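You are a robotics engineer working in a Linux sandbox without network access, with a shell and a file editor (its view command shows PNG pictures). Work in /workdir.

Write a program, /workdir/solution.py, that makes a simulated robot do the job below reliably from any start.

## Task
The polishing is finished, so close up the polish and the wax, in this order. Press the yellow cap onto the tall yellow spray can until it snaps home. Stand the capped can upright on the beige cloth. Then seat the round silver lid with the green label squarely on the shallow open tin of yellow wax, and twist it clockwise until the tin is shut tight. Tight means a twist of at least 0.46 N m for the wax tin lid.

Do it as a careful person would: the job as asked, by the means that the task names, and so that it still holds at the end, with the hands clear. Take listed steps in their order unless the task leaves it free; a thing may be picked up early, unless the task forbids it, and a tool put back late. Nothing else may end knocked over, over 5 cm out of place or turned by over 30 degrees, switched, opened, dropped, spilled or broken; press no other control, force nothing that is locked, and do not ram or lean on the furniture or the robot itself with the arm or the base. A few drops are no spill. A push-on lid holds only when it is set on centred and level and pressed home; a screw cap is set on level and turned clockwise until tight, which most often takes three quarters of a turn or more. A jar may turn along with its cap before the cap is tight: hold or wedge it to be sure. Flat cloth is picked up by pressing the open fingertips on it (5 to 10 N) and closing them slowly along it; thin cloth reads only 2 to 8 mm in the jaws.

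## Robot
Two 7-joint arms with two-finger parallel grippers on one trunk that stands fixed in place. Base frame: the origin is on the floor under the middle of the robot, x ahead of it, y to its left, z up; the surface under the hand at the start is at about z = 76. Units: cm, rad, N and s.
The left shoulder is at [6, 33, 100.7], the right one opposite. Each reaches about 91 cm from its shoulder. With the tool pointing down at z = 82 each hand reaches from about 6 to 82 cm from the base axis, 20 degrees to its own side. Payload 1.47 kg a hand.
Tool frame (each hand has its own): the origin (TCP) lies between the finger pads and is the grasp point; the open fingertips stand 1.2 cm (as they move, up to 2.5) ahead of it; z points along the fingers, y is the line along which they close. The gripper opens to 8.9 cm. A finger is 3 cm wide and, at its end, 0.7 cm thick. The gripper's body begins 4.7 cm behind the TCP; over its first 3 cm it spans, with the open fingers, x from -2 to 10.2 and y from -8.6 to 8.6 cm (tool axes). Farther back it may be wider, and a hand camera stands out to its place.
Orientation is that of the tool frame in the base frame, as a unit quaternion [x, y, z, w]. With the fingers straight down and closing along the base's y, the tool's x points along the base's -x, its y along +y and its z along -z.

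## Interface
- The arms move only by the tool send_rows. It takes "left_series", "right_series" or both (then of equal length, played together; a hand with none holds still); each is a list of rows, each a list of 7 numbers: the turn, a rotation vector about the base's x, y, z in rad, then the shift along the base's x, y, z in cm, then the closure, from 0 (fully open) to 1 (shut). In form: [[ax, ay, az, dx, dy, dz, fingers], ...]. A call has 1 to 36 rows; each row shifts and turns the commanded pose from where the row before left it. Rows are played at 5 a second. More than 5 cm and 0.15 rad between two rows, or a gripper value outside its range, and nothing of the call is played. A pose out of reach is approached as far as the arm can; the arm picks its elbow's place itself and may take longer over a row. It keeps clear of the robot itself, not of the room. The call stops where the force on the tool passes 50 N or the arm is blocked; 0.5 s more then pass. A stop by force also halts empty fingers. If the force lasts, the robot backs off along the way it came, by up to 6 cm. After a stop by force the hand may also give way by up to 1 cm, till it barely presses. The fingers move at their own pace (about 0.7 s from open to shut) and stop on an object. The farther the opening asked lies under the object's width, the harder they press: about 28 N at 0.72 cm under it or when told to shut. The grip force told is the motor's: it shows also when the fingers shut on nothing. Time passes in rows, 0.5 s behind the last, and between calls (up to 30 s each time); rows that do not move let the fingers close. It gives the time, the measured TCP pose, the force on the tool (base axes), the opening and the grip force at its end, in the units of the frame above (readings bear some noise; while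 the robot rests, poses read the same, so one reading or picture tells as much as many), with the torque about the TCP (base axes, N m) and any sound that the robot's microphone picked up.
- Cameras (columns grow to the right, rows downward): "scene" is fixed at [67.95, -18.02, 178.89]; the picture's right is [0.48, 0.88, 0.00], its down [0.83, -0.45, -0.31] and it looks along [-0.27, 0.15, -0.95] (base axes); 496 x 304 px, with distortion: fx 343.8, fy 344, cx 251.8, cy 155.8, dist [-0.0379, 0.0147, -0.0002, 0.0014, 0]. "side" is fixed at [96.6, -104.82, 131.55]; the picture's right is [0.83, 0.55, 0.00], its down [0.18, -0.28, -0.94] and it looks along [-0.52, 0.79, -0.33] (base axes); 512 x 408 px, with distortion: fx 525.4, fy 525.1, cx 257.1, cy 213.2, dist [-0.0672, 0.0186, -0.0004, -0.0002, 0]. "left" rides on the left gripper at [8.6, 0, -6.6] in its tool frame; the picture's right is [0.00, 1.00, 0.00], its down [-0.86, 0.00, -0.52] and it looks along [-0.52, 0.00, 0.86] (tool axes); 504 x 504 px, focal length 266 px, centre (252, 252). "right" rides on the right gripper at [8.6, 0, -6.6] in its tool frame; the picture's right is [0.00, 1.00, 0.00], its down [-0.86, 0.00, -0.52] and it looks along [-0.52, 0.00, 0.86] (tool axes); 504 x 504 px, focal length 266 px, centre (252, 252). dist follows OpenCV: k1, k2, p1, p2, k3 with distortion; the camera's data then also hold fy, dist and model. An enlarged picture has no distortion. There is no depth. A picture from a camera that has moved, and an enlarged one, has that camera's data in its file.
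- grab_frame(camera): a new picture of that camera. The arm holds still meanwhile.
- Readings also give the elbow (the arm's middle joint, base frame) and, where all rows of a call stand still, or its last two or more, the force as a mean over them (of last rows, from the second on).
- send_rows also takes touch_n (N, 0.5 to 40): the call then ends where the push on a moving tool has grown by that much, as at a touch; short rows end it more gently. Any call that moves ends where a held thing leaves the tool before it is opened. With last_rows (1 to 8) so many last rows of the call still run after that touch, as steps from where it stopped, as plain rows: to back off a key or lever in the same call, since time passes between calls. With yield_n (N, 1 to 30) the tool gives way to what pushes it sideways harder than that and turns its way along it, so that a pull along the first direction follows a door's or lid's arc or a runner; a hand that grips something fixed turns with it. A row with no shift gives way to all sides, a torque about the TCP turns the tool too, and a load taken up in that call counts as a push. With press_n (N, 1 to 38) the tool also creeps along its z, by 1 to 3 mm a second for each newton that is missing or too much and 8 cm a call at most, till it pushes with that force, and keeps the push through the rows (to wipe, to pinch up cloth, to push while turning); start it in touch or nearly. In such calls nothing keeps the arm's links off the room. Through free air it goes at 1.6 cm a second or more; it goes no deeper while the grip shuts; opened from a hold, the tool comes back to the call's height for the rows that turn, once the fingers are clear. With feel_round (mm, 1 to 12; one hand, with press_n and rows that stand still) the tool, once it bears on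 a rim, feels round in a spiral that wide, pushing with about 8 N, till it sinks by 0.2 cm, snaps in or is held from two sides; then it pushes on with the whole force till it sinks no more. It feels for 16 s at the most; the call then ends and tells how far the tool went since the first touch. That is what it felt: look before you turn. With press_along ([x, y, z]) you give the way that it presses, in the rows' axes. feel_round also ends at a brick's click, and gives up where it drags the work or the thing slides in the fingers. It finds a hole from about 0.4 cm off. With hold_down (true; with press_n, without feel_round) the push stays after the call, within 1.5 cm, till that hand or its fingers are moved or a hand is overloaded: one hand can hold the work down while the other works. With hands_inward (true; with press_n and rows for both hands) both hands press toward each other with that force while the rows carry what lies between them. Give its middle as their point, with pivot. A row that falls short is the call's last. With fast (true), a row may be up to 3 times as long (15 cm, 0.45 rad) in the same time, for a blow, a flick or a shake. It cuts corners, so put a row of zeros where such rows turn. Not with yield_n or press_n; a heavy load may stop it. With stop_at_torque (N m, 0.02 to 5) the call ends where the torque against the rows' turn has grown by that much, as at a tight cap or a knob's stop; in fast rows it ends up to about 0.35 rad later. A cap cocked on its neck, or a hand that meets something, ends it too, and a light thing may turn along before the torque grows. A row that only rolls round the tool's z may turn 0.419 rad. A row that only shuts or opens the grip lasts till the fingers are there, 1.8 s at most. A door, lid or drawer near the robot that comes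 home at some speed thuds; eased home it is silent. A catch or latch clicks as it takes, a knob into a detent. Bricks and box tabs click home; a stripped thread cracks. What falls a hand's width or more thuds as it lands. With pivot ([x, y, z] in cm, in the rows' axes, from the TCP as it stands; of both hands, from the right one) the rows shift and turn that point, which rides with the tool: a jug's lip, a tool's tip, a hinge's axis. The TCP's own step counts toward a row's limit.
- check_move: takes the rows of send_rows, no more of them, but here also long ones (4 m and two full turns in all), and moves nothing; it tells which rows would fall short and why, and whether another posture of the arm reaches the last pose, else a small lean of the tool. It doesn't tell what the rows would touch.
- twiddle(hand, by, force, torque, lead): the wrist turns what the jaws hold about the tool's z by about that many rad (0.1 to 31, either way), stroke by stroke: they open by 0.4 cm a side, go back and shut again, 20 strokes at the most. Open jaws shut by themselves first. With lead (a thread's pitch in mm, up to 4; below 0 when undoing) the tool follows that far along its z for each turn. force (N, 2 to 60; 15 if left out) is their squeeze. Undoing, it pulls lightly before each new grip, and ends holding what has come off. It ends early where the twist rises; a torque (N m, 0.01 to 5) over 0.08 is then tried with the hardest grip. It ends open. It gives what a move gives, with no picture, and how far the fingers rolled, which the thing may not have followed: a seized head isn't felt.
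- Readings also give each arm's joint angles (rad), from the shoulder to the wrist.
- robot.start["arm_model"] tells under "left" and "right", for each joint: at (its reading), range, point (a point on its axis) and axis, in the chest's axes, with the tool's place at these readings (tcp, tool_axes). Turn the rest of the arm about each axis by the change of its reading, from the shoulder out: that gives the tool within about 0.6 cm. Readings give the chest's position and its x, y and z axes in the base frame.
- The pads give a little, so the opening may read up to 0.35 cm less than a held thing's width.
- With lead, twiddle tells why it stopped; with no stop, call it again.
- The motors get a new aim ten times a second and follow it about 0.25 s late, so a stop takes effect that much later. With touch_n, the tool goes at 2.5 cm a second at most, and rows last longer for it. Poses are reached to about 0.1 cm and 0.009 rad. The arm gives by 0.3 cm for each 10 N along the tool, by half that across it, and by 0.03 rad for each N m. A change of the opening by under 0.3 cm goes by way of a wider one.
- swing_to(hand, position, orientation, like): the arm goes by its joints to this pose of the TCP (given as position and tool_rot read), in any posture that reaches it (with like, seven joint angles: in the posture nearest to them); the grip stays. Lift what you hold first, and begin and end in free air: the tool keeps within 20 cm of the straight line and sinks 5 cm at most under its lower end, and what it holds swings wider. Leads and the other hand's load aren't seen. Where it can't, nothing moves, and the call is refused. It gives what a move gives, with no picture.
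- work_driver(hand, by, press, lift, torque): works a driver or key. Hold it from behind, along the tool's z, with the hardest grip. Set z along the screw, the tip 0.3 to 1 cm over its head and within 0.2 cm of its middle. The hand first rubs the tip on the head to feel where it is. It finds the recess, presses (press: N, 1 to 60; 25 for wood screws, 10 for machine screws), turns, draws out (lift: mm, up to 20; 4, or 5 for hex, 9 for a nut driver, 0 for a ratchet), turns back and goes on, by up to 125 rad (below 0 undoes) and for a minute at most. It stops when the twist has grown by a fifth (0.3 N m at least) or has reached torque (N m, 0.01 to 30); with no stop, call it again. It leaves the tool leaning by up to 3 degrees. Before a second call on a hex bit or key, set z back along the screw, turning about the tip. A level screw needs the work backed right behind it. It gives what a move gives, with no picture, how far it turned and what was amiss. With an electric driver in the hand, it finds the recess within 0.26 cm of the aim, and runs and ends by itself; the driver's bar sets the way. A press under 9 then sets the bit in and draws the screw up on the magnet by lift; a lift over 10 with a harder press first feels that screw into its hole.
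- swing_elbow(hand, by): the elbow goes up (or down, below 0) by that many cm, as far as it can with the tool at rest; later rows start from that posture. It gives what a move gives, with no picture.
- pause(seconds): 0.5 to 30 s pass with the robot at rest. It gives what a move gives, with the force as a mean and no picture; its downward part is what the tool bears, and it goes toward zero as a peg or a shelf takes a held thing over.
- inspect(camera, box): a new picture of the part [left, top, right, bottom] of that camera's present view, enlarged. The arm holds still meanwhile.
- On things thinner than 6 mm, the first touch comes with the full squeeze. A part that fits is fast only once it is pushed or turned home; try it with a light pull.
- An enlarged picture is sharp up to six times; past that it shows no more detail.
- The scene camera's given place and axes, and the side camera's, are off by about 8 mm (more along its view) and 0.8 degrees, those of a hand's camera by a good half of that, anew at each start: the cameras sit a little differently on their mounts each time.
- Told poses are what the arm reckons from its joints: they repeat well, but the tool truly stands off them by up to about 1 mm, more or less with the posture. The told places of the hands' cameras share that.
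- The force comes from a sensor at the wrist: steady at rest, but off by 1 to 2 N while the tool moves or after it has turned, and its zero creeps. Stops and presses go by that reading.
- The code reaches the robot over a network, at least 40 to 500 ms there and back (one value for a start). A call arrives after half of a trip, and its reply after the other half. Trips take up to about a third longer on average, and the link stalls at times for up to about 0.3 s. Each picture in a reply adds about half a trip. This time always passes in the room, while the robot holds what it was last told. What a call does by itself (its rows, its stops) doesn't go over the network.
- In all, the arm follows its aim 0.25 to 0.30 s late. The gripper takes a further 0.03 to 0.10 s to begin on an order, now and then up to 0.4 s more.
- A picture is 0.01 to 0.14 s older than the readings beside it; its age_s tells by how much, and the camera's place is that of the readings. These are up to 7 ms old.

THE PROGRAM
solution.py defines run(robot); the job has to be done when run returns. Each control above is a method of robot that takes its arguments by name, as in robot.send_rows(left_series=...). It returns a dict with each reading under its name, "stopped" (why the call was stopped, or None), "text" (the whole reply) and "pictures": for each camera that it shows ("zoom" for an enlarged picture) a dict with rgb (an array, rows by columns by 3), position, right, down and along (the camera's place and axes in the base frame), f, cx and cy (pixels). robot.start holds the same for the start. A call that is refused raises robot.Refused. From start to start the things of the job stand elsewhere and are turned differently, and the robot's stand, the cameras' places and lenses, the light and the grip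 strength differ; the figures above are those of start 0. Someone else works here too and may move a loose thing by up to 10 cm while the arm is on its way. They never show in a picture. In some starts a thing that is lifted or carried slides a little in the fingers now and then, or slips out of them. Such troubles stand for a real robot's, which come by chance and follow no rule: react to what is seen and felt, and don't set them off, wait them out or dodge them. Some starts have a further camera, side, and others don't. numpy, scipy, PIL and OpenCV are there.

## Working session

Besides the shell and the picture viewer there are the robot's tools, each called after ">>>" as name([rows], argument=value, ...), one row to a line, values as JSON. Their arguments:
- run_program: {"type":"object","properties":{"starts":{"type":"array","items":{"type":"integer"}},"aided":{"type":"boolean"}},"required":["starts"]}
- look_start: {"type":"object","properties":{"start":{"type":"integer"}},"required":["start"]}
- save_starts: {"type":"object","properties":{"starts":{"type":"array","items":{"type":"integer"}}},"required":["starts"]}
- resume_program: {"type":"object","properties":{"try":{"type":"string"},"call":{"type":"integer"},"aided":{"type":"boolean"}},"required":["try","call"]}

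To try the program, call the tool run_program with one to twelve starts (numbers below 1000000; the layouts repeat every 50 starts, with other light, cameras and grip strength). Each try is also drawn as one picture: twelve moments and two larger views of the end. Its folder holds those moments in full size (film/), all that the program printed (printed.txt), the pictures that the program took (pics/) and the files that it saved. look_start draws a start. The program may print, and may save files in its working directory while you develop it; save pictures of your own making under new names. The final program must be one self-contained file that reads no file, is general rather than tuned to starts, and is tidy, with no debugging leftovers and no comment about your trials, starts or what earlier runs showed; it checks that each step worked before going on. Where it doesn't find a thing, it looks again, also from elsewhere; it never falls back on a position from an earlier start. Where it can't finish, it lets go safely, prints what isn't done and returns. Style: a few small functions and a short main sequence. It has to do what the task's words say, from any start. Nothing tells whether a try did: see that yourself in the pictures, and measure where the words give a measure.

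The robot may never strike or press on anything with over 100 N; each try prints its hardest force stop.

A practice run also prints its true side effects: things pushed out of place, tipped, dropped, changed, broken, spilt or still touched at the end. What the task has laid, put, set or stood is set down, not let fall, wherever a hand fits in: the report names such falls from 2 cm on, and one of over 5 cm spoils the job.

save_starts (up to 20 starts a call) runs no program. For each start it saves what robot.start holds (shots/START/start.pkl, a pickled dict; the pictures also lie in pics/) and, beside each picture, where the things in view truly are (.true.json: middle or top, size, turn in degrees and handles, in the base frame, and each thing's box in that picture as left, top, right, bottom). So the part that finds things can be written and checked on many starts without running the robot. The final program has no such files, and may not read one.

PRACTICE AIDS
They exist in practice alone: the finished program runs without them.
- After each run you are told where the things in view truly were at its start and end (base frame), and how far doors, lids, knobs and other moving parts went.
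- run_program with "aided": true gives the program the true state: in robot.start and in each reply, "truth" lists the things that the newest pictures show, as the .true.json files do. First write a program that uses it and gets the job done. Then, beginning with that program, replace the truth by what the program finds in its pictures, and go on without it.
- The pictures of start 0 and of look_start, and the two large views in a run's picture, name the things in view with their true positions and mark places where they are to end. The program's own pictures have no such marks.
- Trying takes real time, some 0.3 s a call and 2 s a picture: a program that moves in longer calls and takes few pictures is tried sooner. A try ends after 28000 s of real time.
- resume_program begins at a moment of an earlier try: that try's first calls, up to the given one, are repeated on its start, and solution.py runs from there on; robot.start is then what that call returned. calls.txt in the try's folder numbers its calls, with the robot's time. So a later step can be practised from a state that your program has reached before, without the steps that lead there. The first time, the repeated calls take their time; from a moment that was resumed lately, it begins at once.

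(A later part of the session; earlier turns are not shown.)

View /workdir/exp/s142.png

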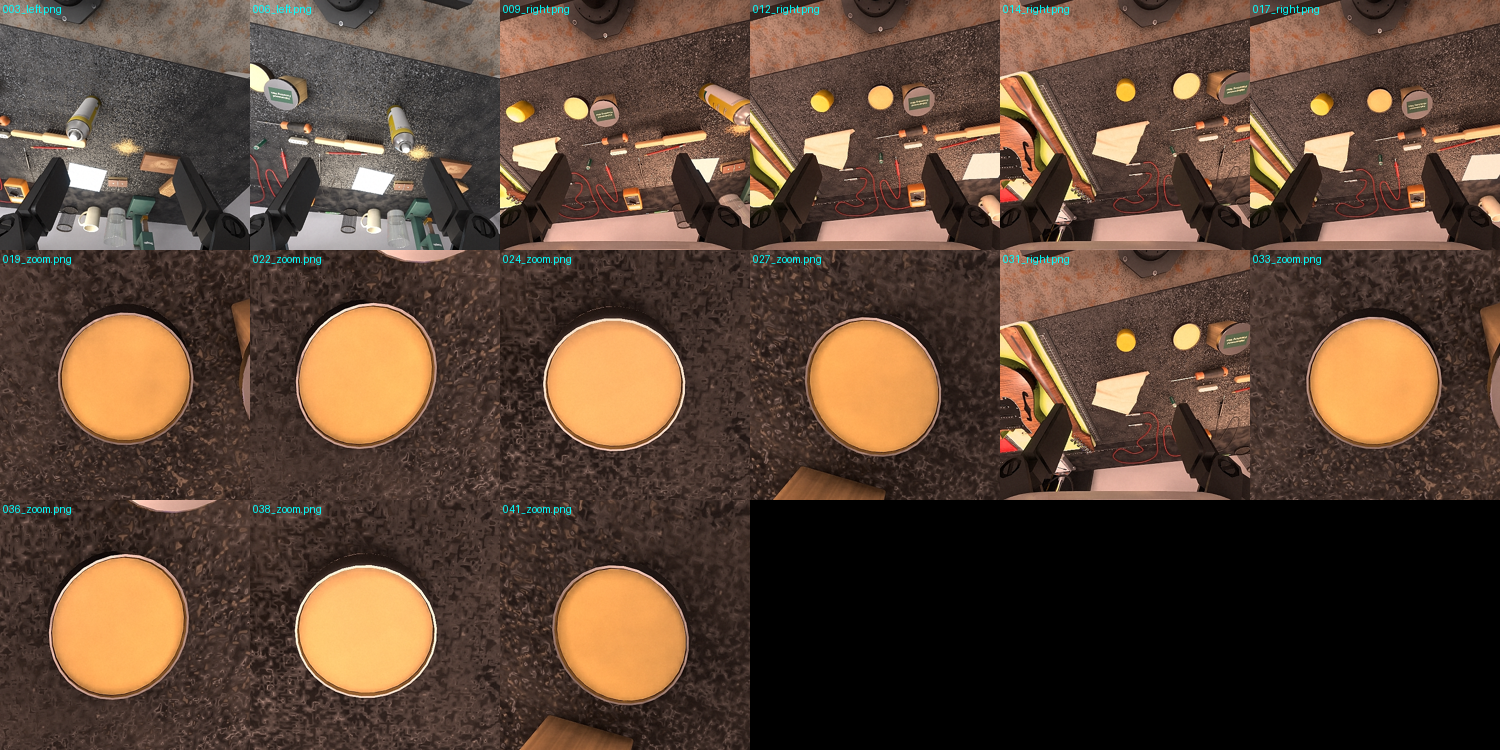

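```bash
cd /workdir && cat src/b_vision.py
```

```text
# ---------------------------------------------------------------- seeing

BENCH_GRID = np.mgrid[20:78:0.5, -50:62:0.5].reshape(2, -1).T
SEEN = 0.2   # the least score that counts as having seen a thing


class View:
    """A picture from a hand's camera; mount is how far that camera sits off its told place."""

    def __init__(self, picture, mount):
        self.mount = mount
        self.origin = np.array(picture["position"])
        self.axes = np.array([picture["right"], picture["down"], picture["along"]]).T
        self.focal, self.middle = picture["f"], np.array([picture["cx"], picture["cy"]]) - 0.5
        self.layers = colour_layers(picture["rgb"].astype(np.float32))

    @property
    def eye(self):
        return self.origin + self.axes @ self.mount[:3]

    def project(self, points):
        local = (points - self.eye) @ (self.axes @ Rotation.from_rotvec(self.mount[3:]).as_matrix())
        return local[..., :2] / np.maximum(local[..., 2:], 0.5) * self.focal + self.middle

    def sample(self, layer, pixels):
        """Values at these pixels, with a last axis for channels; NaN where nothing is seen."""
        grid = pixels.reshape(len(pixels), -1, 2).astype(np.float32)
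        values = cv2.remap(self.layers[layer], grid, None, cv2.INTER_LINEAR, borderValue=[np.nan] * 4)
        return values.reshape(*pixels.shape[:-1], -1)

    def hide(self, points):
        """Blank what a convex body with these corners covers."""
        hull = cv2.convexHull(self.project(points).astype(np.int32))
        for layer in self.layers.values():
            cv2.fillConvexPoly(layer, hull, [np.nan] * 4)

    def hide_thing(self, thing, margin):
        ends = [(thing.radius + margin, end * thing.height / 2) for end in (-1, 1)]
        self.hide(surface(self, replace(thing, rings=ends)))


def colour_layers(rgb):
    r, g, b = np.moveaxis(cv2.GaussianBlur(rgb, (0, 0), 0.8), 2, 0)
    yellowness = (np.minimum(r, g) - b) / (np.maximum(r, g) + 15)
    hue = (g + 5) / (r + 5)
    soft = np.log(cv2.GaussianBlur(rgb, (0, 0), 4) + 10)
    soft -= np.median(soft[len(soft) // 4:len(soft) // 2], axis=(0, 1))
    like_bench = (np.abs(soft[..., 0] - soft[..., 2]) < 0.11) & (np.abs(soft.mean(2)) < 0.5)
    brightness = (r + g) / np.median(r + g + 1)
    glint = gaussian_filter(brightness, 2) > 1.25 * gaussian_filter(brightness, 10)
    yellow = (yellowness > 0.4) & (hue > 0.68) & (hue < 1.03)
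    grey = np.ptp([r, g, b], axis=0) < 0.2 * (g + 15)
    pale = (brightness > 2) | (r + g > 470)   # the latter for a picture so bright that pale things burn out
    layers = {
        "light": np.log(rgb + 30),
        "yellowness": 3 * yellowness,
        "yellow": yellow,
        "grey": grey,
        "label": yellow | (brightness > 1.15),
        "wax": (yellowness > 0.1) & (yellowness < 0.55) & (hue > 0.78) & (hue < 1.1) & (brightness > 1.3),
        "green": (g - r > 0.085 * (g + 15)) & (b < 1.02 * g) & (b > 0.55 * g),
        "beige": (yellowness > -0.02) & (yellowness < 0.33) & (hue > 0.8) & (hue < 1.06) & pale,
        "bare": like_bench & (gaussian_filter(1.0 * glint, 6) < 0.15),
    }
    return {name: np.ascontiguousarray(layer, np.float32) for name, layer in layers.items()}


def facing(view, centres, axis):
    """Axes (as rows) of a round thing, with x turned toward the camera."""
    y = np.cross(axis, view.eye - centres + 1e-6)
    y /= np.linalg.norm(y, axis=-1, keepdims=True)
    return np.stack([np.cross(y, axis), y, np.broadcast_to(axis, y.shape)], axis=-2)


def colour_match(view, thing, centres):
    """How well, from 0 to 1, the picture shows the thing's colours at each of these centres."""
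    axes, score = facing(view, centres, thing.axis), 1.0
    for colour, points, shown in thing.looks:
        values = view.sample(colour, view.project(points @ axes + centres[:, None]))[..., 0]
        seen = np.maximum(np.isfinite(values).sum(1), 0.4 * len(points))
        share = np.nansum(values, axis=1) / seen
        score = score * (share if shown else 1 - share)
    return score


def surface(view, thing):
    """Points on the thing's rings, in the base frame."""
    points = np.vstack([arc(radius, height, count=72) for radius, height in thing.rings])
    return points @ facing(view, thing.centre, thing.axis) + thing.centre


def outline(view, thing):
    """Points on the thing's visible edges, and the edges' directions in the picture."""
    points = surface(view, thing)
    pixels = view.project(points)
    hull = cv2.convexHull(pixels.astype(np.float32), returnPoints=False).ravel()
    hull = np.r_[hull, hull[0]]
    run = np.r_[0, np.cumsum(np.linalg.norm(np.diff(pixels[hull], axis=0), axis=1))]
    curves = [resample(points[hull], run, np.linspace(0, run[-1], 90, endpoint=False))]
    if thing.seam:
        curves.append(arc(*thing.seam, 1.1, 40) @ facing(view, thing.centre, thing.axis) + thing.centre)
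    along = np.vstack([np.gradient(view.project(curve), axis=0) for curve in curves])
    return np.vstack(curves), along / (np.linalg.norm(along, axis=1, keepdims=True) + 1e-9)


def match_edges(view, thing, reach):
    """Pair outline points with edges in the picture up to reach away.

    Gives the points, their pixels, the edges' normals (cm per pixel) and how many points were in sight.
    """
    points, along = outline(view, thing)
    across = along[:, ::-1] * [1, -1]
    scale = view.focal / np.maximum((points - view.eye) @ view.axes[:, 2:], 0.5)
    steps = np.arange(-30, 31)
    stride = np.maximum(reach * scale, 3) / 20 * across
    lines = view.project(points)[:, None] + steps[:, None] * stride[:, None]
    strips = np.mean([view.sample(thing.edges, lines + (side * scale * along)[:, None])
                      for side in np.linspace(-0.15, 0.15, 7)], axis=0)
    change = 7.5 * gaussian_filter1d(strips, 3, axis=1, order=1, truncate=2.5)
    slope = np.linalg.norm(change, axis=2) * np.where(change[..., 0] < 0, 1, 0.5)
    in_sight = np.isfinite(slope[:, 30])
    slope, each = np.nan_to_num(slope), np.arange(len(points))
    shifts = np.mgrid[-20:21, -20:21].reshape(2, -1).T
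    shifted = np.rint(shifts @ across.T).astype(int)
    expected = shifted[np.sqrt(slope)[each, shifted + 30].sum(1).argmax()]
    best = np.where(np.abs(steps - expected[:, None]) <= 9, slope, 0).argmax(1)
    good = in_sight & (slope[each, best] > 0.15) & (np.abs(steps[best] - expected) < 9)
    return points[good], lines[each, best][good], (across / scale)[good], in_sight.sum()


def fit(views, thing, motions, calibrate=False, first=1.0):
    """Move the thing along these motions (rows of shift and turn) till its outline lies on the edges.

    With calibrate the camera's mount is fitted too. Gives the share of the outline that fits.
    """
    mount = views[0].mount
    for reach in np.geomspace(first, 0.2, 4):
        matches = [match_edges(view, thing, reach) for view in views]

        def misses(x):
            motion = x[:len(motions)] @ motions
            turn = Rotation.from_rotvec(motion[3:]).as_matrix().T
            if calibrate:
                mount[:] = x[len(motions):]
            errors = [((view.project((points - thing.centre) @ turn + thing.centre + motion[:3]) - pixels)
                       * normals).sum(1) for view, (points, pixels, normals, _) in zip(views, matches)]
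            return np.concatenate([mount * np.repeat([0.03, 5], 3), motion * np.repeat([0.05, 0.3], 3), *errors])

        start = np.r_[np.zeros(len(motions)), mount if calibrate else []]
        x = least_squares(misses, start, loss="cauchy", f_scale=reach / 5, max_nfev=20).x
        errors = misses(x)[12:]
        motion = x[:len(motions)] @ motions
        thing.centre = thing.centre + motion[:3]
        thing.axis = Rotation.from_rotvec(motion[3:]).apply(thing.axis)
    in_sight = max(sum(match[3] for match in matches), 30 * len(views))
    pixel = np.linalg.norm(np.vstack([match[2] for match in matches]), axis=1)
    return np.exp(-(errors / np.hypot(0.06 + 0.004 * thing.height, 0.7 * pixel)) ** 2).sum() / in_sight


def rate(views, thing, motions, colour_weight=1.0, **options):
    """Fit a copy of the thing; gives its score by edges and colours, and the copy."""
    guess = replace(thing)
    edges = fit(views, guess, motions, **options) if thing.rings else 1.0
    colours = np.mean([colour_match(view, guess, guess.centre[None]) for view in views])
    return edges * colours ** colour_weight, guess


def best(rated):
    return max(rated, key=lambda pair: pair[0], default=(0.0, None))


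def sightings(view, thing, axes=(UP,)):
    """Rated guesses at where the thing rests with its axis along one of these."""
    found = []
    for guess, perch in product([replace(thing, axis=axis) for axis in axes], thing.perches):
        centres = np.c_[BENCH_GRID, np.full(len(BENCH_GRID), BENCH + perch + guess.half_height)]
        scores = colour_match(view, guess, centres)
        for _ in range(3):
            if scores.max() > 0.1:
                guess.centre = centres[scores.argmax()]
                scores[apart(centres, guess.centre) < thing.radius] = 0
                found.append(rate([view], guess, thing.motions))
    return found
```

```bash
cd /workdir && cat src/a_things.py src/c_hand.py; ls runs/060_start142 runs/060_start142/pics; cat runs/060_start142/printed.txt; cat tools/gain.py
```

```text
"""Cap the polish, stand it on the cloth, then screw the lid tight on the wax tin.

Lengths are in cm. A tool pose is [x, y, z, yaw, pitch, roll]; with no turn the
fingers point down and the hand's camera is on the side of the robot.
"""
import re
from contextlib import suppress
from dataclasses import dataclass, field, replace
from itertools import product, takewhile

import cv2
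import numpy as np
from scipy.ndimage import distance_transform_edt, gaussian_filter, gaussian_filter1d, grey_erosion
from scipy.optimize import least_squares
from scipy.spatial.transform import Rotation

BENCH = 76.0
UP = np.array([0.0, 0.0, 1.0])
DOWN = Rotation.from_quat([0, 1, 0, 0])
SLIDE, SHIFT, TUMBLE = np.eye(6)[[0, 1, 5]], np.eye(6)[:3], np.eye(6)   # ways a thing may move


class Setback(Exception):
    """A step did not work and has to be begun again."""


class Impasse(Setback):
    """A setback that a fresh try is not likely to cure."""


def rotation(pose):
    return Rotation.from_euler("ZYX", pose[3:]) * DOWN


def pose_at(point, z, yaw, pitch=0.0, tool_point=(0, 0, 0)):
    """The pose that puts a point of the tool at height z over a point of the bench."""
    pose = np.array([point[0], point[1], z, yaw, pitch, 0.0])
    pose[:3] -= rotation(pose).apply(tool_point)
    return pose


def apart(a, b):
    """Distance as seen from above."""
    return np.linalg.norm(np.asarray(a)[..., :2] - np.asarray(b)[..., :2], axis=-1)


def resample(points, marks, new_marks):
    return np.column_stack([np.interp(new_marks, marks, column) for column in points.T])


def arc(radius, height, half_angle=np.pi, count=12):
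    """Points on a circle round z, to both sides of x."""
    angles = half_angle * ((2 * np.arange(count) + 1) / count - 1)
    return np.c_[radius * np.cos(angles), radius * np.sin(angles), np.full(count, height)]


def arcs(*specs):
    return np.vstack([arc(*spec) for spec in specs])


# ---------------------------------------------------------------- the things

@dataclass(eq=False)
class Thing:
    """A round thing: its shape and colours about its centre, and where it was last seen."""
    name: str
    radius: float
    height: float
    rings: tuple = ()      # (radius, height) of the circles that make up its outline
    patches: tuple = ()    # (colour, points, whether they show it); x faces the camera
    standing: tuple = ()   # further patches that hold only while it stands
    seam: tuple = ()       # a circle whose near half shows as an edge
    edges: str = "light"   # the picture layer in which its outline is clearest
    grip: float = 0.0      # height of the TCP over its centre when gripped standing
    heavy: bool = False    # whether the wrist feels its weight
    perches: tuple = (0,)  # heights over the bench at which to look for it
    fallen: tuple = tuple(arc(1, 0, count=24))   # its axes after a fall
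    centre: np.ndarray = None
    axis: np.ndarray = field(default_factory=UP.copy)

    @property
    def upright(self):
        return self.axis[2] > np.cos(0.15)

    @property
    def lying(self):
        return abs(self.axis[2]) < 0.7

    @property
    def looks(self):
        """The patches that it shows as it rests now."""
        past_its_top = ("yellow", arc(1, self.height / 2 + 2.5), False)
        return self.patches + ((past_its_top,) if self.lying else self.standing)

    @property
    def motions(self):
        return SHIFT if len(self.perches) > 1 else SLIDE

    @property
    def half_height(self):
        return abs(self.axis[2]) * self.height / 2 + np.hypot(*self.axis[:2]) * self.radius

    @property
    def top(self):
        return self.centre[2] + self.half_height

    def turned(self, axis):
        """A copy that rests on the same surface with its axis another way."""
        other = replace(self, axis=axis)
        other.centre = self.centre + (other.half_height - self.half_height) * UP
        return other


def make_things():
    label = ("label", arcs((2.85, 3, 0.9), (2.85, -1.5, 0.9), (2.85, -6, 0.9)), True)
    foot = ("yellow", arcs((4.5, -10, 1.7)), False)
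    can = Thing("spray can", 2.85, 19.5, ((2.75, -9.2), (2.8, 6.6), (1.7, 8.25)),
                (label, ("yellow", arcs((2.85, 5.9, 0.9)), True), ("yellow", arcs((2, 7.8), (1, 8.5)), False)),
                (foot,), seam=(2.83, 6.5), grip=5.75, heavy=True)
    capped = Thing("capped can", 2.85, 21.6, ((2.72, -9.9), (2.81, 5.6), (2.77, 10.25), (2.62, 10.5)),
                   (label, ("yellow", arcs((2.8, 6, 1), (2.8, 9, 1), (1.7, 10.8)), True)),
                   (foot, ("yellow", arcs((-4, 10.8, 1.5)), False)), seam=(2.82, 5.55), grip=6.6, heavy=True)
    cap = Thing("yellow cap", 2.85, 5.2, ((2.81, -2.66), (2.77, 2.08), (2.62, 2.3)),
                (("yellow", arcs((2.3, -2.2), (2.3, 2.2), (1, 0)), True),
                 ("yellow", arcs((5.2, 0)), False)), grip=0.2)
    tin = Thing("wax tin", 4.0, 2.2, ((3.852, 1.1),),
                (("wax", arcs((1.5, 1), (3.2, 1)), True), ("wax", arcs((4.8, 1)), False)),
                edges="yellowness", fallen=())
    lid = Thing("tin lid", 4.3, 1.1, ((4.17, 0.32),),
                (("green", arcs((1.2, 0.5), (1.8, 0.5)), True),
                 ("grey", arcs((3.9, 0.5)), True), ("green", arcs((5, 0.5)), False)),
                grip=0.15, perches=(0, 2, 4.5, 7), fallen=tuple(arc(0.5 ** 0.5, 0.5 ** 0.5, count=8)))
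    cloth = Thing("cloth", 8.0, 0.6,
                  patches=(("beige", arcs((2, 0), (5, 0)), True),
                           ("beige", arcs((6.5, 0), (8, 0, np.pi, 24)), True),
                           ("beige", arcs((16, 0)), False)))
    return can, capped, cap, tin, lid, cloth


# ---------------------------------------------------------------- moving

CAMERA = np.array([8.6, 0.0, -6.6])   # in the tool frame
CAMERA_AXES = np.array([[0, 1, 0], [-0.86, 0, -0.52], [-0.52, 0, 0.86]])
ARM_LENGTH, WRIST_BEHIND, WRIST_ASIDE = 64.0, 24.7, 7.6
OPEN = 8.9
CAN_WEIGHT = 3.1                      # N
GAP = 1.8                             # kept between what moves and what stands
CLEAR_Z = 102.5                       # the fingers pass over the standing can
SWING_Z = 106.5                       # they still do where a swing sinks
CIRCUIT = ((0.3, (-3, 0, 5)), (1.6, (2, 6, 0)), (3.1, (-4, 0, 0)), (4.4, (2, -6, 0)))   # yaw, tool point


def finger_points(width, side):
    """Points on one finger at this opening, in the tool frame."""
    tip = 2.5 - 1.3 * (width / OPEN) ** 2
    section = ((0, tip), (0.9, tip), (1.1, -1.5), (1.8, -2.7), (2.6, -3.9), (4.2, -4.7), (0, -4.7))
    return np.array([(x, side * (width / 2 + y), z) for x in (-1.5, 0, 1.5) for y, z in section])


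def hand_points(width):
    """Points on the fingers, the gripper's body, the camera and the wrist, in the tool frame."""
    body = product((-3, 3), np.linspace(-1, 1, 7) * (width / 2 + 4.2), (-5.5, -9))
    camera = product((5, 7.5, 10.2), (-2.5, 0, 2.5), (-6.3, -11))
    wrist = arcs(*[(4.5, z) for z in range(-28, -9, 4)])
    return np.vstack([finger_points(width, 1), finger_points(width, -1), *body, *camera, wrist])


def clearance(poses, width, things):
    """The least gap between the hand at any of these poses and the things."""
    shape = hand_points(width)
    points = np.vstack([rotation(pose).apply(shape) + pose[:3] for pose in poses])
    return min((np.maximum(apart(points, thing.centre) - thing.radius, points[:, 2] - thing.top).min()
                for thing in things), default=np.inf)


def lift_to_clear(pose, width, things):
    """How much higher the hand has to be to pass over the things."""
    points = rotation(pose).apply(hand_points(width)) + pose[:3]
    return max(np.max(thing.top + GAP - points[:, 2], initial=0, where=apart(points, thing.centre) < thing.radius + GAP)
               for thing in things)


class Hand:
    """One arm with its gripper, its camera and what it holds."""

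    def __init__(self, robot, name, sounds):
        self.robot, self.name, self.sounds = robot, name, sounds
        self.side = 1 if name == "left" else -1
        self.shoulder = np.array([6.0, 33.0 * self.side, 100.7])
        self.home = pose_at((33, 8 + 42 * self.side), 110, 0.7 * self.side)
        self.closure, self.held, self.grasp = 0.0, None, None
        self.mount, self.calibrated, self.camera_offsets = np.zeros(6), False, []
        self.read(robot.start)
        self.aim = self.pose.copy()

    def read(self, reply):
        angles = (Rotation.from_quat(reply[f"{self.name}_tool_rot"]) * DOWN.inv()).as_euler("ZYX")
        angles[0] = self.wrap(angles[0])
        self.pose = np.r_[reply[f"{self.name}_position"], angles]
        self.force = np.array(reply[f"{self.name}_contact_force"])
        self.torque = np.array(reply[f"{self.name}_wrist_torque"])
        self.width = reply[f"{self.name}_gripper_width"]

    def listen(self, reply):
        heard = re.findall(r"\b(snap|pop)", "".join(re.findall("heard:.*", reply["text"])))
        self.sounds += heard
        if heard[-1:] == ["pop"]:
            raise Setback("the cap came off the can")
        return reply

    def wrap(self, yaw):
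        """The same yaw within the turn that this wrist can make."""
        return self.side * ((self.side * yaw + 0.5) % (2 * np.pi) - 0.5)

    def within_reach(self, pose):
        """The pose, drawn in toward the shoulder if the wrist would lie too far out."""
        inward = self.shoulder - pose[:3]
        x, y, z = rotation(pose).inv().apply(inward)
        excess = max(0.0, np.hypot(np.hypot(x, y) - WRIST_ASIDE, z + WRIST_BEHIND) - ARM_LENGTH)
        return np.r_[pose[:2] + 1.2 * excess * inward[:2] / np.hypot(*inward[:2]), pose[2:]]

    def series(self, poses):
        rows = [[*(rotation(b) * rotation(a).inv()).as_rotvec(), *(b - a)[:3], self.closure]
                for a, b in zip([self.aim, *poses], poses)]
        return {f"{self.name}_series": np.array(rows).tolist()}

    def arrived(self, reply, goal):
        """Take in the reply to a move, and keep track of what is held."""
        self.read(reply)
        short = np.abs(self.pose - goal) > np.repeat([0.12, 0.012], 3)
        self.aim = np.array(self.pose if reply["stopped"] or short.any() else goal)
        thing = self.held
        if thing:
            offset, thing.axis = rotation(self.pose).apply(self.grasp)
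            thing.centre = self.pose[:3] + offset
            if "left the tool" in (reply["stopped"] or "") or self.width < 2 * thing.radius - 0.9:
                self.held = None
        self.listen(reply)
        if thing and not self.held:
            raise Setback(f"the {thing.name} slipped out of the fingers")

    def send(self, poses, **options):
        """Play these poses; tells whether an awaited touch ended the move."""
        reply = self.robot.send_rows(**self.series(poses), **options)
        self.arrived(reply, poses[-1])
        if reply["stopped"] and not options:
            raise Setback(f"the {self.name} arm was stopped: {reply['stopped']}")
        if "out of reach" in reply["text"] and np.abs(self.pose - poses[-1]).max() > 0.5:
            raise Setback(f"the {self.name} arm fell short")
        return bool(reply["stopped"])

    def move(self, goal, step=4.0, turn=0.14, **options):
        change = goal - self.aim
        count = int(max(np.linalg.norm(change[:3]) / step, np.abs(change[3:]).sum() / turn)) + 1
        path = np.linspace(self.aim, goal, count + 1)[1:]
        return any(self.send(path[first:first + 36], **options) for first in range(0, count, 36))

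    def to_height(self, z, step=2.0, **options):
        return self.move(np.r_[self.aim[:2], z, self.aim[3:]], step, **options)

    def lower(self, z, touch_n):
        """Go down slowly; tells whether something was touched on the way."""
        return self.to_height(z, 0.3, touch_n=touch_n)

    def high_over(self, pose):
        return self.within_reach(np.r_[pose[:2], max(pose[2], SWING_Z), pose[3:]])

    def rise(self):
        if self.aim[2] < SWING_Z - 0.3:
            self.move(self.high_over(self.aim), 2.5)

    def swing(self, goal):
        """Go by the joints into the posture that has the elbow on top, or else straight."""
        x, y, _ = goal[:3] - self.shoulder
        bearing = -self.side * np.arctan2(y, x)
        like = np.array([bearing + 0.15, 0, -0.15, 1.8, 0, 1.5, bearing + self.side * goal[3] - np.pi])
        try:
            self.arrived(self.robot.swing_to(hand=self.name, position=goal[:3].tolist(), like=like.tolist(),
                                             orientation=rotation(goal).as_quat().tolist()), goal)
        except self.robot.Refused:
            for pose in np.linspace(self.aim, goal, 9)[1:]:
                self.move(self.within_reach(pose))

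    def travel(self, goal):
        """Go to a pose, over the top of everything unless it is close by."""
        if apart(goal, self.aim) > 2 or np.abs(goal - self.aim)[3:].max() > 0.2:
            self.rise()
            self.swing(self.high_over(goal))
        if np.abs(goal - self.aim).max() > 0.3 and self.move(goal, 0.5, touch_n=8):
            raise Setback(f"the {self.name} hand met something on its way")

    def jaws(self, closure):
        self.closure, self.held = closure, None
        self.send([self.aim])

    def grip(self, thing):
        self.jaws(1)
        if abs(self.width - 2 * thing.radius) > 0.5:
            raise Setback(f"the fingers missed the {thing.name}")
        self.hold(thing)

    def hold(self, thing):
        """Note how the thing sits between the fingers."""
        self.grasp = rotation(self.pose).inv().apply([thing.centre - self.pose[:3], thing.axis]) * [1, 0, 1]
        self.grasp[1] /= np.linalg.norm(self.grasp[1])
        self.held = thing

    @property
    def holds_across(self):
        """Whether a long thing is held so that it reaches out of the camera's picture."""
        return abs(self.grasp[1, 0]) * self.held.height > 13

    def bears_weight(self):
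        """Whether the wrist, at rest, feels the can hanging from it."""
        self.send([self.aim] * 3)
        return self.force[2] < -0.4 * CAN_WEIGHT

    def check_load(self):
        """A can whose weight has left the wrist stands on the bench, and must not be dragged along."""
        thing = self.held
        if thing.heavy and not self.holds_across and not self.bears_weight():
            self.held = None
            raise Setback(f"the {thing.name} slid down to the bench")

    def view_of(self, reply, camera):
        """The picture without the gripper's body, and with the camera placed by the tool's told pose."""
        view = View(self.listen(reply)["pictures"][camera], self.mount)
        self.camera_offsets.append(view.origin - self.pose[:3] - rotation(self.pose).apply(CAMERA))
        view.origin = view.origin - np.mean(self.camera_offsets, axis=0)
        view.hide(rotation(self.pose).apply(list(product((0, 3.9), (-8, 8), (-8, -4.5)))) + self.pose[:3])
        return view

    def blank_fingers(self, view):
        for side in (-1, 1):
            view.hide(rotation(self.pose).apply(finger_points(self.width, side)) + self.pose[:3])
        return view

    def look(self):
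        """A picture without the fingers and what they hold."""
        view = self.view_of(self.robot.grab_frame(camera=self.name), self.name)
        if self.held and not self.holds_across:
            self.check_grasp(view)
            view.hide_thing(self.held, 0.15)
        return self.blank_fingers(view)

    def look_closely(self, thing):
        """An enlarged picture of where the thing is expected."""
        size = np.hypot(thing.radius, thing.height / 2) if thing.lying else thing.radius
        around = arcs((size + 2, thing.half_height + 1), (size + 2, -thing.half_height)) + thing.centre
        local = (rotation(self.pose).inv().apply(around - self.pose[:3]) - CAMERA) @ CAMERA_AXES.T
        pixels = np.clip(252 + 266 * local[:, :2] / local[:, 2:], 20, 484)
        box = [int(edge) for edge in (*pixels.min(0) - 8, *pixels.max(0) + 8)]
        return self.blank_fingers(self.view_of(self.robot.inspect(camera=self.name, box=box), "zoom"))

    def look_round(self, thing):
        """Enlarged pictures of the thing from four sides."""
        views = []
        for yaw, tool_point in CIRCUIT:
            go = self.move if views else self.travel
            go(self.within_reach(pose_at(thing.centre, CLEAR_Z, yaw * self.side, 0, tool_point)))
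            views.append(self.look_closely(thing))
        return views

    def check_grasp(self, view):
        """See whether the held thing has slid or swung between the pads."""
        thing, tcp = self.held, self.pose[:3]
        x, y, z = rotation(self.pose).as_matrix().T
        guesses = [replace(thing)]
        for angle, depth in product(np.linspace(-0.6, 0.6, 9), np.arange(min(thing.height + 1, 4))):
            offset, axis = Rotation.from_rotvec(angle * y).apply([thing.centre - tcp, thing.axis])
            centres = tcp + offset + depth * z + np.outer(np.linspace(-2.5, 2.5, 21), x)
            weights = colour_match(view, replace(thing, axis=axis), centres) ** 4 + 1e-9
            guesses.append(replace(thing, axis=axis, centre=np.average(centres, 0, weights)))
        (score, unmoved), *moved = [rate([view], guess, np.vstack([SHIFT, [0, 0, 0, *y]]), 0.5, first=0.7)
                                    for guess in guesses]
        _, guess = best([(max(1.2 * score + 0.05, 0.35), unmoved), *moved])   # a move has to show clearly
        slid, swung = np.linalg.norm(guess.centre - thing.centre), guess.axis @ thing.axis < np.cos(0.09)
        if swung or slid > 0.35 + 0.03 * thing.height:
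            thing.centre, thing.axis = guess.centre, guess.axis
            self.hold(thing)
        if swung or slid > 1.0:
            if thing.centre[2] - thing.half_height < BENCH + 1:
                self.held = None
            raise Setback(f"the {thing.name} slid in the fingers")


runs/060_start142:
calls.txt
film
film.png
pics
printed.txt
solution.py

runs/060_start142/pics:
000_left.json
000_left.png
000_right.json
000_right.png
000_scene.json
000_scene.png
000_side.json
000_side.png
003_left.json
003_left.png
006_left.json
006_left.png
009_right.json
009_right.png
012_right.json
012_right.png
014_right.json
014_right.png
017_right.json
017_right.png
019_zoom.json
019_zoom.png
022_zoom.json
022_zoom.png
024_zoom.json
024_zoom.png
027_zoom.json
027_zoom.png
031_right.json
031_right.png
033_zoom.json
033_zoom.png
036_zoom.json
036_zoom.png
038_zoom.json
038_zoom.png
041_zoom.json
041_zoom.png
045_right.json
045_right.png
047_zoom.json
047_zoom.png
049_zoom.json
049_zoom.png
052_zoom.json
052_zoom.png
054_zoom.json
054_zoom.png
058_right.json
058_right.png
060_zoom.json
060_zoom.png
063_zoom.json
063_zoom.png
065_zoom.json
065_zoom.png
068_zoom.json
068_zoom.png
073_left.json
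073_left.png
077_zoom.json
077_zoom.png
079_zoom.json
079_zoom.png
082_zoom.json
082_zoom.png
084_zoom.json
084_zoom.png
088_right.json
088_right.png
090_right.json
090_right.png
093_right.json
093_right.png
095_right.json
095_right.png
099_left.json
099_left.png
102_zoom.json
102_zoom.png
105_zoom.json
105_zoom.png
107_zoom.json
107_zoom.png
109_zoom.json
109_zoom.png
113_zoom.json
113_zoom.png
116_zoom.json
116_zoom.png
118_zoom.json
118_zoom.png
120_zoom.json
120_zoom.png
125_left.json
125_left.png
127_left.json
127_left.png
130_left.json
130_left.png
133_zoom.json
133_zoom.png
135_zoom.json
135_zoom.png
138_zoom.json
138_zoom.png
140_zoom.json
140_zoom.png
144_zoom.json
144_zoom.png
146_zoom.json
146_zoom.png
148_zoom.json
148_zoom.png
150_zoom.json
150_zoom.png
155_left.json
155_left.png
158_zoom.json
158_zoom.png
160_zoom.json
160_zoom.png
163_zoom.json
163_zoom.png
165_zoom.json
165_zoom.png
169_zoom.json
169_zoom.png
171_zoom.json
171_zoom.png
173_zoom.json
173_zoom.png
175_zoom.json
175_zoom.png
179_right.json
179_right.png
181_right.json
181_right.png
183_right.json
183_right.png
191_left.json
191_left.png
193_left.json
193_left.png
196_right.json
196_right.png
198_right.json
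198_right.png
200_right.json
200_right.png
203_right.json
203_right.png
205_zoom.json
205_zoom.png
207_zoom.json
207_zoom.png
209_zoom.json
209_zoom.png
211_zoom.json
211_zoom.png
215_right.json
215_right.png
217_zoom.json
217_zoom.png
219_zoom.json
219_zoom.png
221_zoom.json
221_zoom.png
223_zoom.json
223_zoom.png
227_right.json
227_right.png
229_zoom.json
229_zoom.png
231_zoom.json
231_zoom.png
233_zoom.json
233_zoom.png
235_zoom.json
235_zoom.png
238_right.json
238_right.png
241_zoom.json
241_zoom.png
243_zoom.json
243_zoom.png
245_zoom.json
245_zoom.png
247_zoom.json
247_zoom.png
250_right.json
250_right.png
253_right.json
253_right.png
255_right.json
255_right.png
257_right.json
257_right.png
260_left.json
260_left.png
263_zoom.json
263_zoom.png
266_zoom.json
266_zoom.png
268_zoom.json
268_zoom.png
270_zoom.json
270_zoom.png
273_zoom.json
273_zoom.png
275_zoom.json
275_zoom.png
278_zoom.json
278_zoom.png
280_zoom.json
280_zoom.png
284_left.json
284_left.png
286_left.json
286_left.png
288_left.json
288_left.png
292_zoom.json
292_zoom.png
294_zoom.json
294_zoom.png
296_zoom.json
296_zoom.png
298_zoom.json
298_zoom.png
302_zoom.json
302_zoom.png
304_zoom.json
304_zoom.png
306_zoom.json
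306_zoom.png
308_zoom.json
308_zoom.png
312_left.json
312_left.png
315_zoom.json
315_zoom.png
318_zoom.json
318_zoom.png
320_zoom.json
320_zoom.png
322_zoom.json
322_zoom.png
325_zoom.json
325_zoom.png
327_zoom.json
327_zoom.png
329_zoom.json
329_zoom.png
331_zoom.json
331_zoom.png
335_right.json
335_right.png
337_right.json
337_right.png
339_right.json
339_right.png
346_left.json
346_left.png
348_left.json
348_left.png
352_right.json
352_right.png
354_right.json
354_right.png
356_right.json
356_right.png
358_right.json
358_right.png
360_zoom.json
360_zoom.png
362_zoom.json
362_zoom.png
364_zoom.json
364_zoom.png
366_zoom.json
366_zoom.png
370_right.json
370_right.png
372_right.json
372_right.png
374_right.json
374_right.png
376_right.json
376_right.png
379_left.json
379_left.png
382_zoom.json
382_zoom.png
384_zoom.json
384_zoom.png
387_zoom.json
387_zoom.png
389_zoom.json
389_zoom.png
392_zoom.json
392_zoom.png
394_zoom.json
394_zoom.png
396_zoom.json
396_zoom.png
398_zoom.json
398_zoom.png
403_left.json
403_left.png
405_left.json
405_left.png
407_left.json
407_left.png
410_zoom.json
410_zoom.png
412_zoom.json
412_zoom.png
414_zoom.json
414_zoom.png
416_zoom.json
416_zoom.png
420_zoom.json
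420_zoom.png
422_zoom.json
422_zoom.png
424_zoom.json
424_zoom.png
426_zoom.json
426_zoom.png
430_left.json
430_left.png
433_zoom.json
433_zoom.png
435_zoom.json
435_zoom.png
437_zoom.json
437_zoom.png
439_zoom.json
439_zoom.png
443_zoom.json
443_zoom.png
445_zoom.json
445_zoom.png
447_zoom.json
447_zoom.png
449_zoom.json
449_zoom.png
452_right.json
452_right.png
454_right.json
454_right.png
456_right.json
456_right.png
Setback: the tin lid is nowhere to be seen
Setback: the tin lid is nowhere to be seen
Setback: the tin lid is nowhere to be seen
Not done: survey, cap the can, stand can on cloth, tighten the lid
import sys, glob, pickle; sys.path.insert(0, '.')
from solution import *
from multiprocessing import Pool
NAMES = {'spray can': 'furniture polish can', 'capped can': 'furniture polish can', 'yellow cap': 'lid', 'wax tin': 'wax tin', 'tin lid': 'wax tin lid', 'cloth': 'polishing cloth'}
def view(d, gain, mount=None):
    pic = dict(d['pic']); pic['rgb'] = np.clip(pic['rgb'] * gain, 0, 255)
    v = View(pic, d['mount'].copy())
    P = d['pose']
    v.hide(rotation(P).apply(list(product((0, 3.9), (-8, 8), (-8, -4.5)))) + P[:3])
    for side in (-1, 1): v.hide(rotation(P).apply(finger_points(d['width'], side)) + P[:3])
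    if d['held']:
        t = {t.name: t for t in make_things()}[d['held'][0]]; t.centre, t.axis = d['held'][1:]; v.hide_thing(t, 0.15)
    return v
def one(a):
    f, gain = a
    D = pickle.load(open(f'runs/{f}/data.pkl', 'rb')); can, capped, cap, tin, lid, cloth = make_things(); out = []
    T = D[12]['truth']
    vs = [view(d, gain) for d in D[:5]]
    for t in (can, cap, tin, lid):
        s, g = best(p for v in vs for p in sightings(v, t))
        out.append(f"{t.name} {s:.2f} e{apart(g.centre, T[NAMES[t.name]]['centre']) if g else -1:.1f}")
    cl = []
    for i, d in enumerate(D[:110]):
        if 'polishing cloth' in d['truth'] and d['pic']['f'] < 300:
            c = d['truth']['polishing cloth']['centre']
            if apart(d['pose'], c) < 13:
                s, g = best(sightings(view(d, gain), cloth))
                cl.append(f"{'H' if d['held'] else ''}{s:.2f}/{apart(g.centre, c) if g else -1:.1f}")
    return f"{f} x{gain} " + '; '.join(out) + '\n    cloth ' + ' '.join(cl)
if __name__ == '__main__':
    with Pool(2) as p: print(*p.map(one, [('051_start130', 1.0), ('051_start130', 1.15), ('041_start113', 1.0), ('041_start113', 1.3), ('051_start128', 1.0), ('051_start128', 1.5), ('038_start82', 1.0), ('041_start116', 1.0), ('041_start116', 0.6)]), sep='\n')
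```

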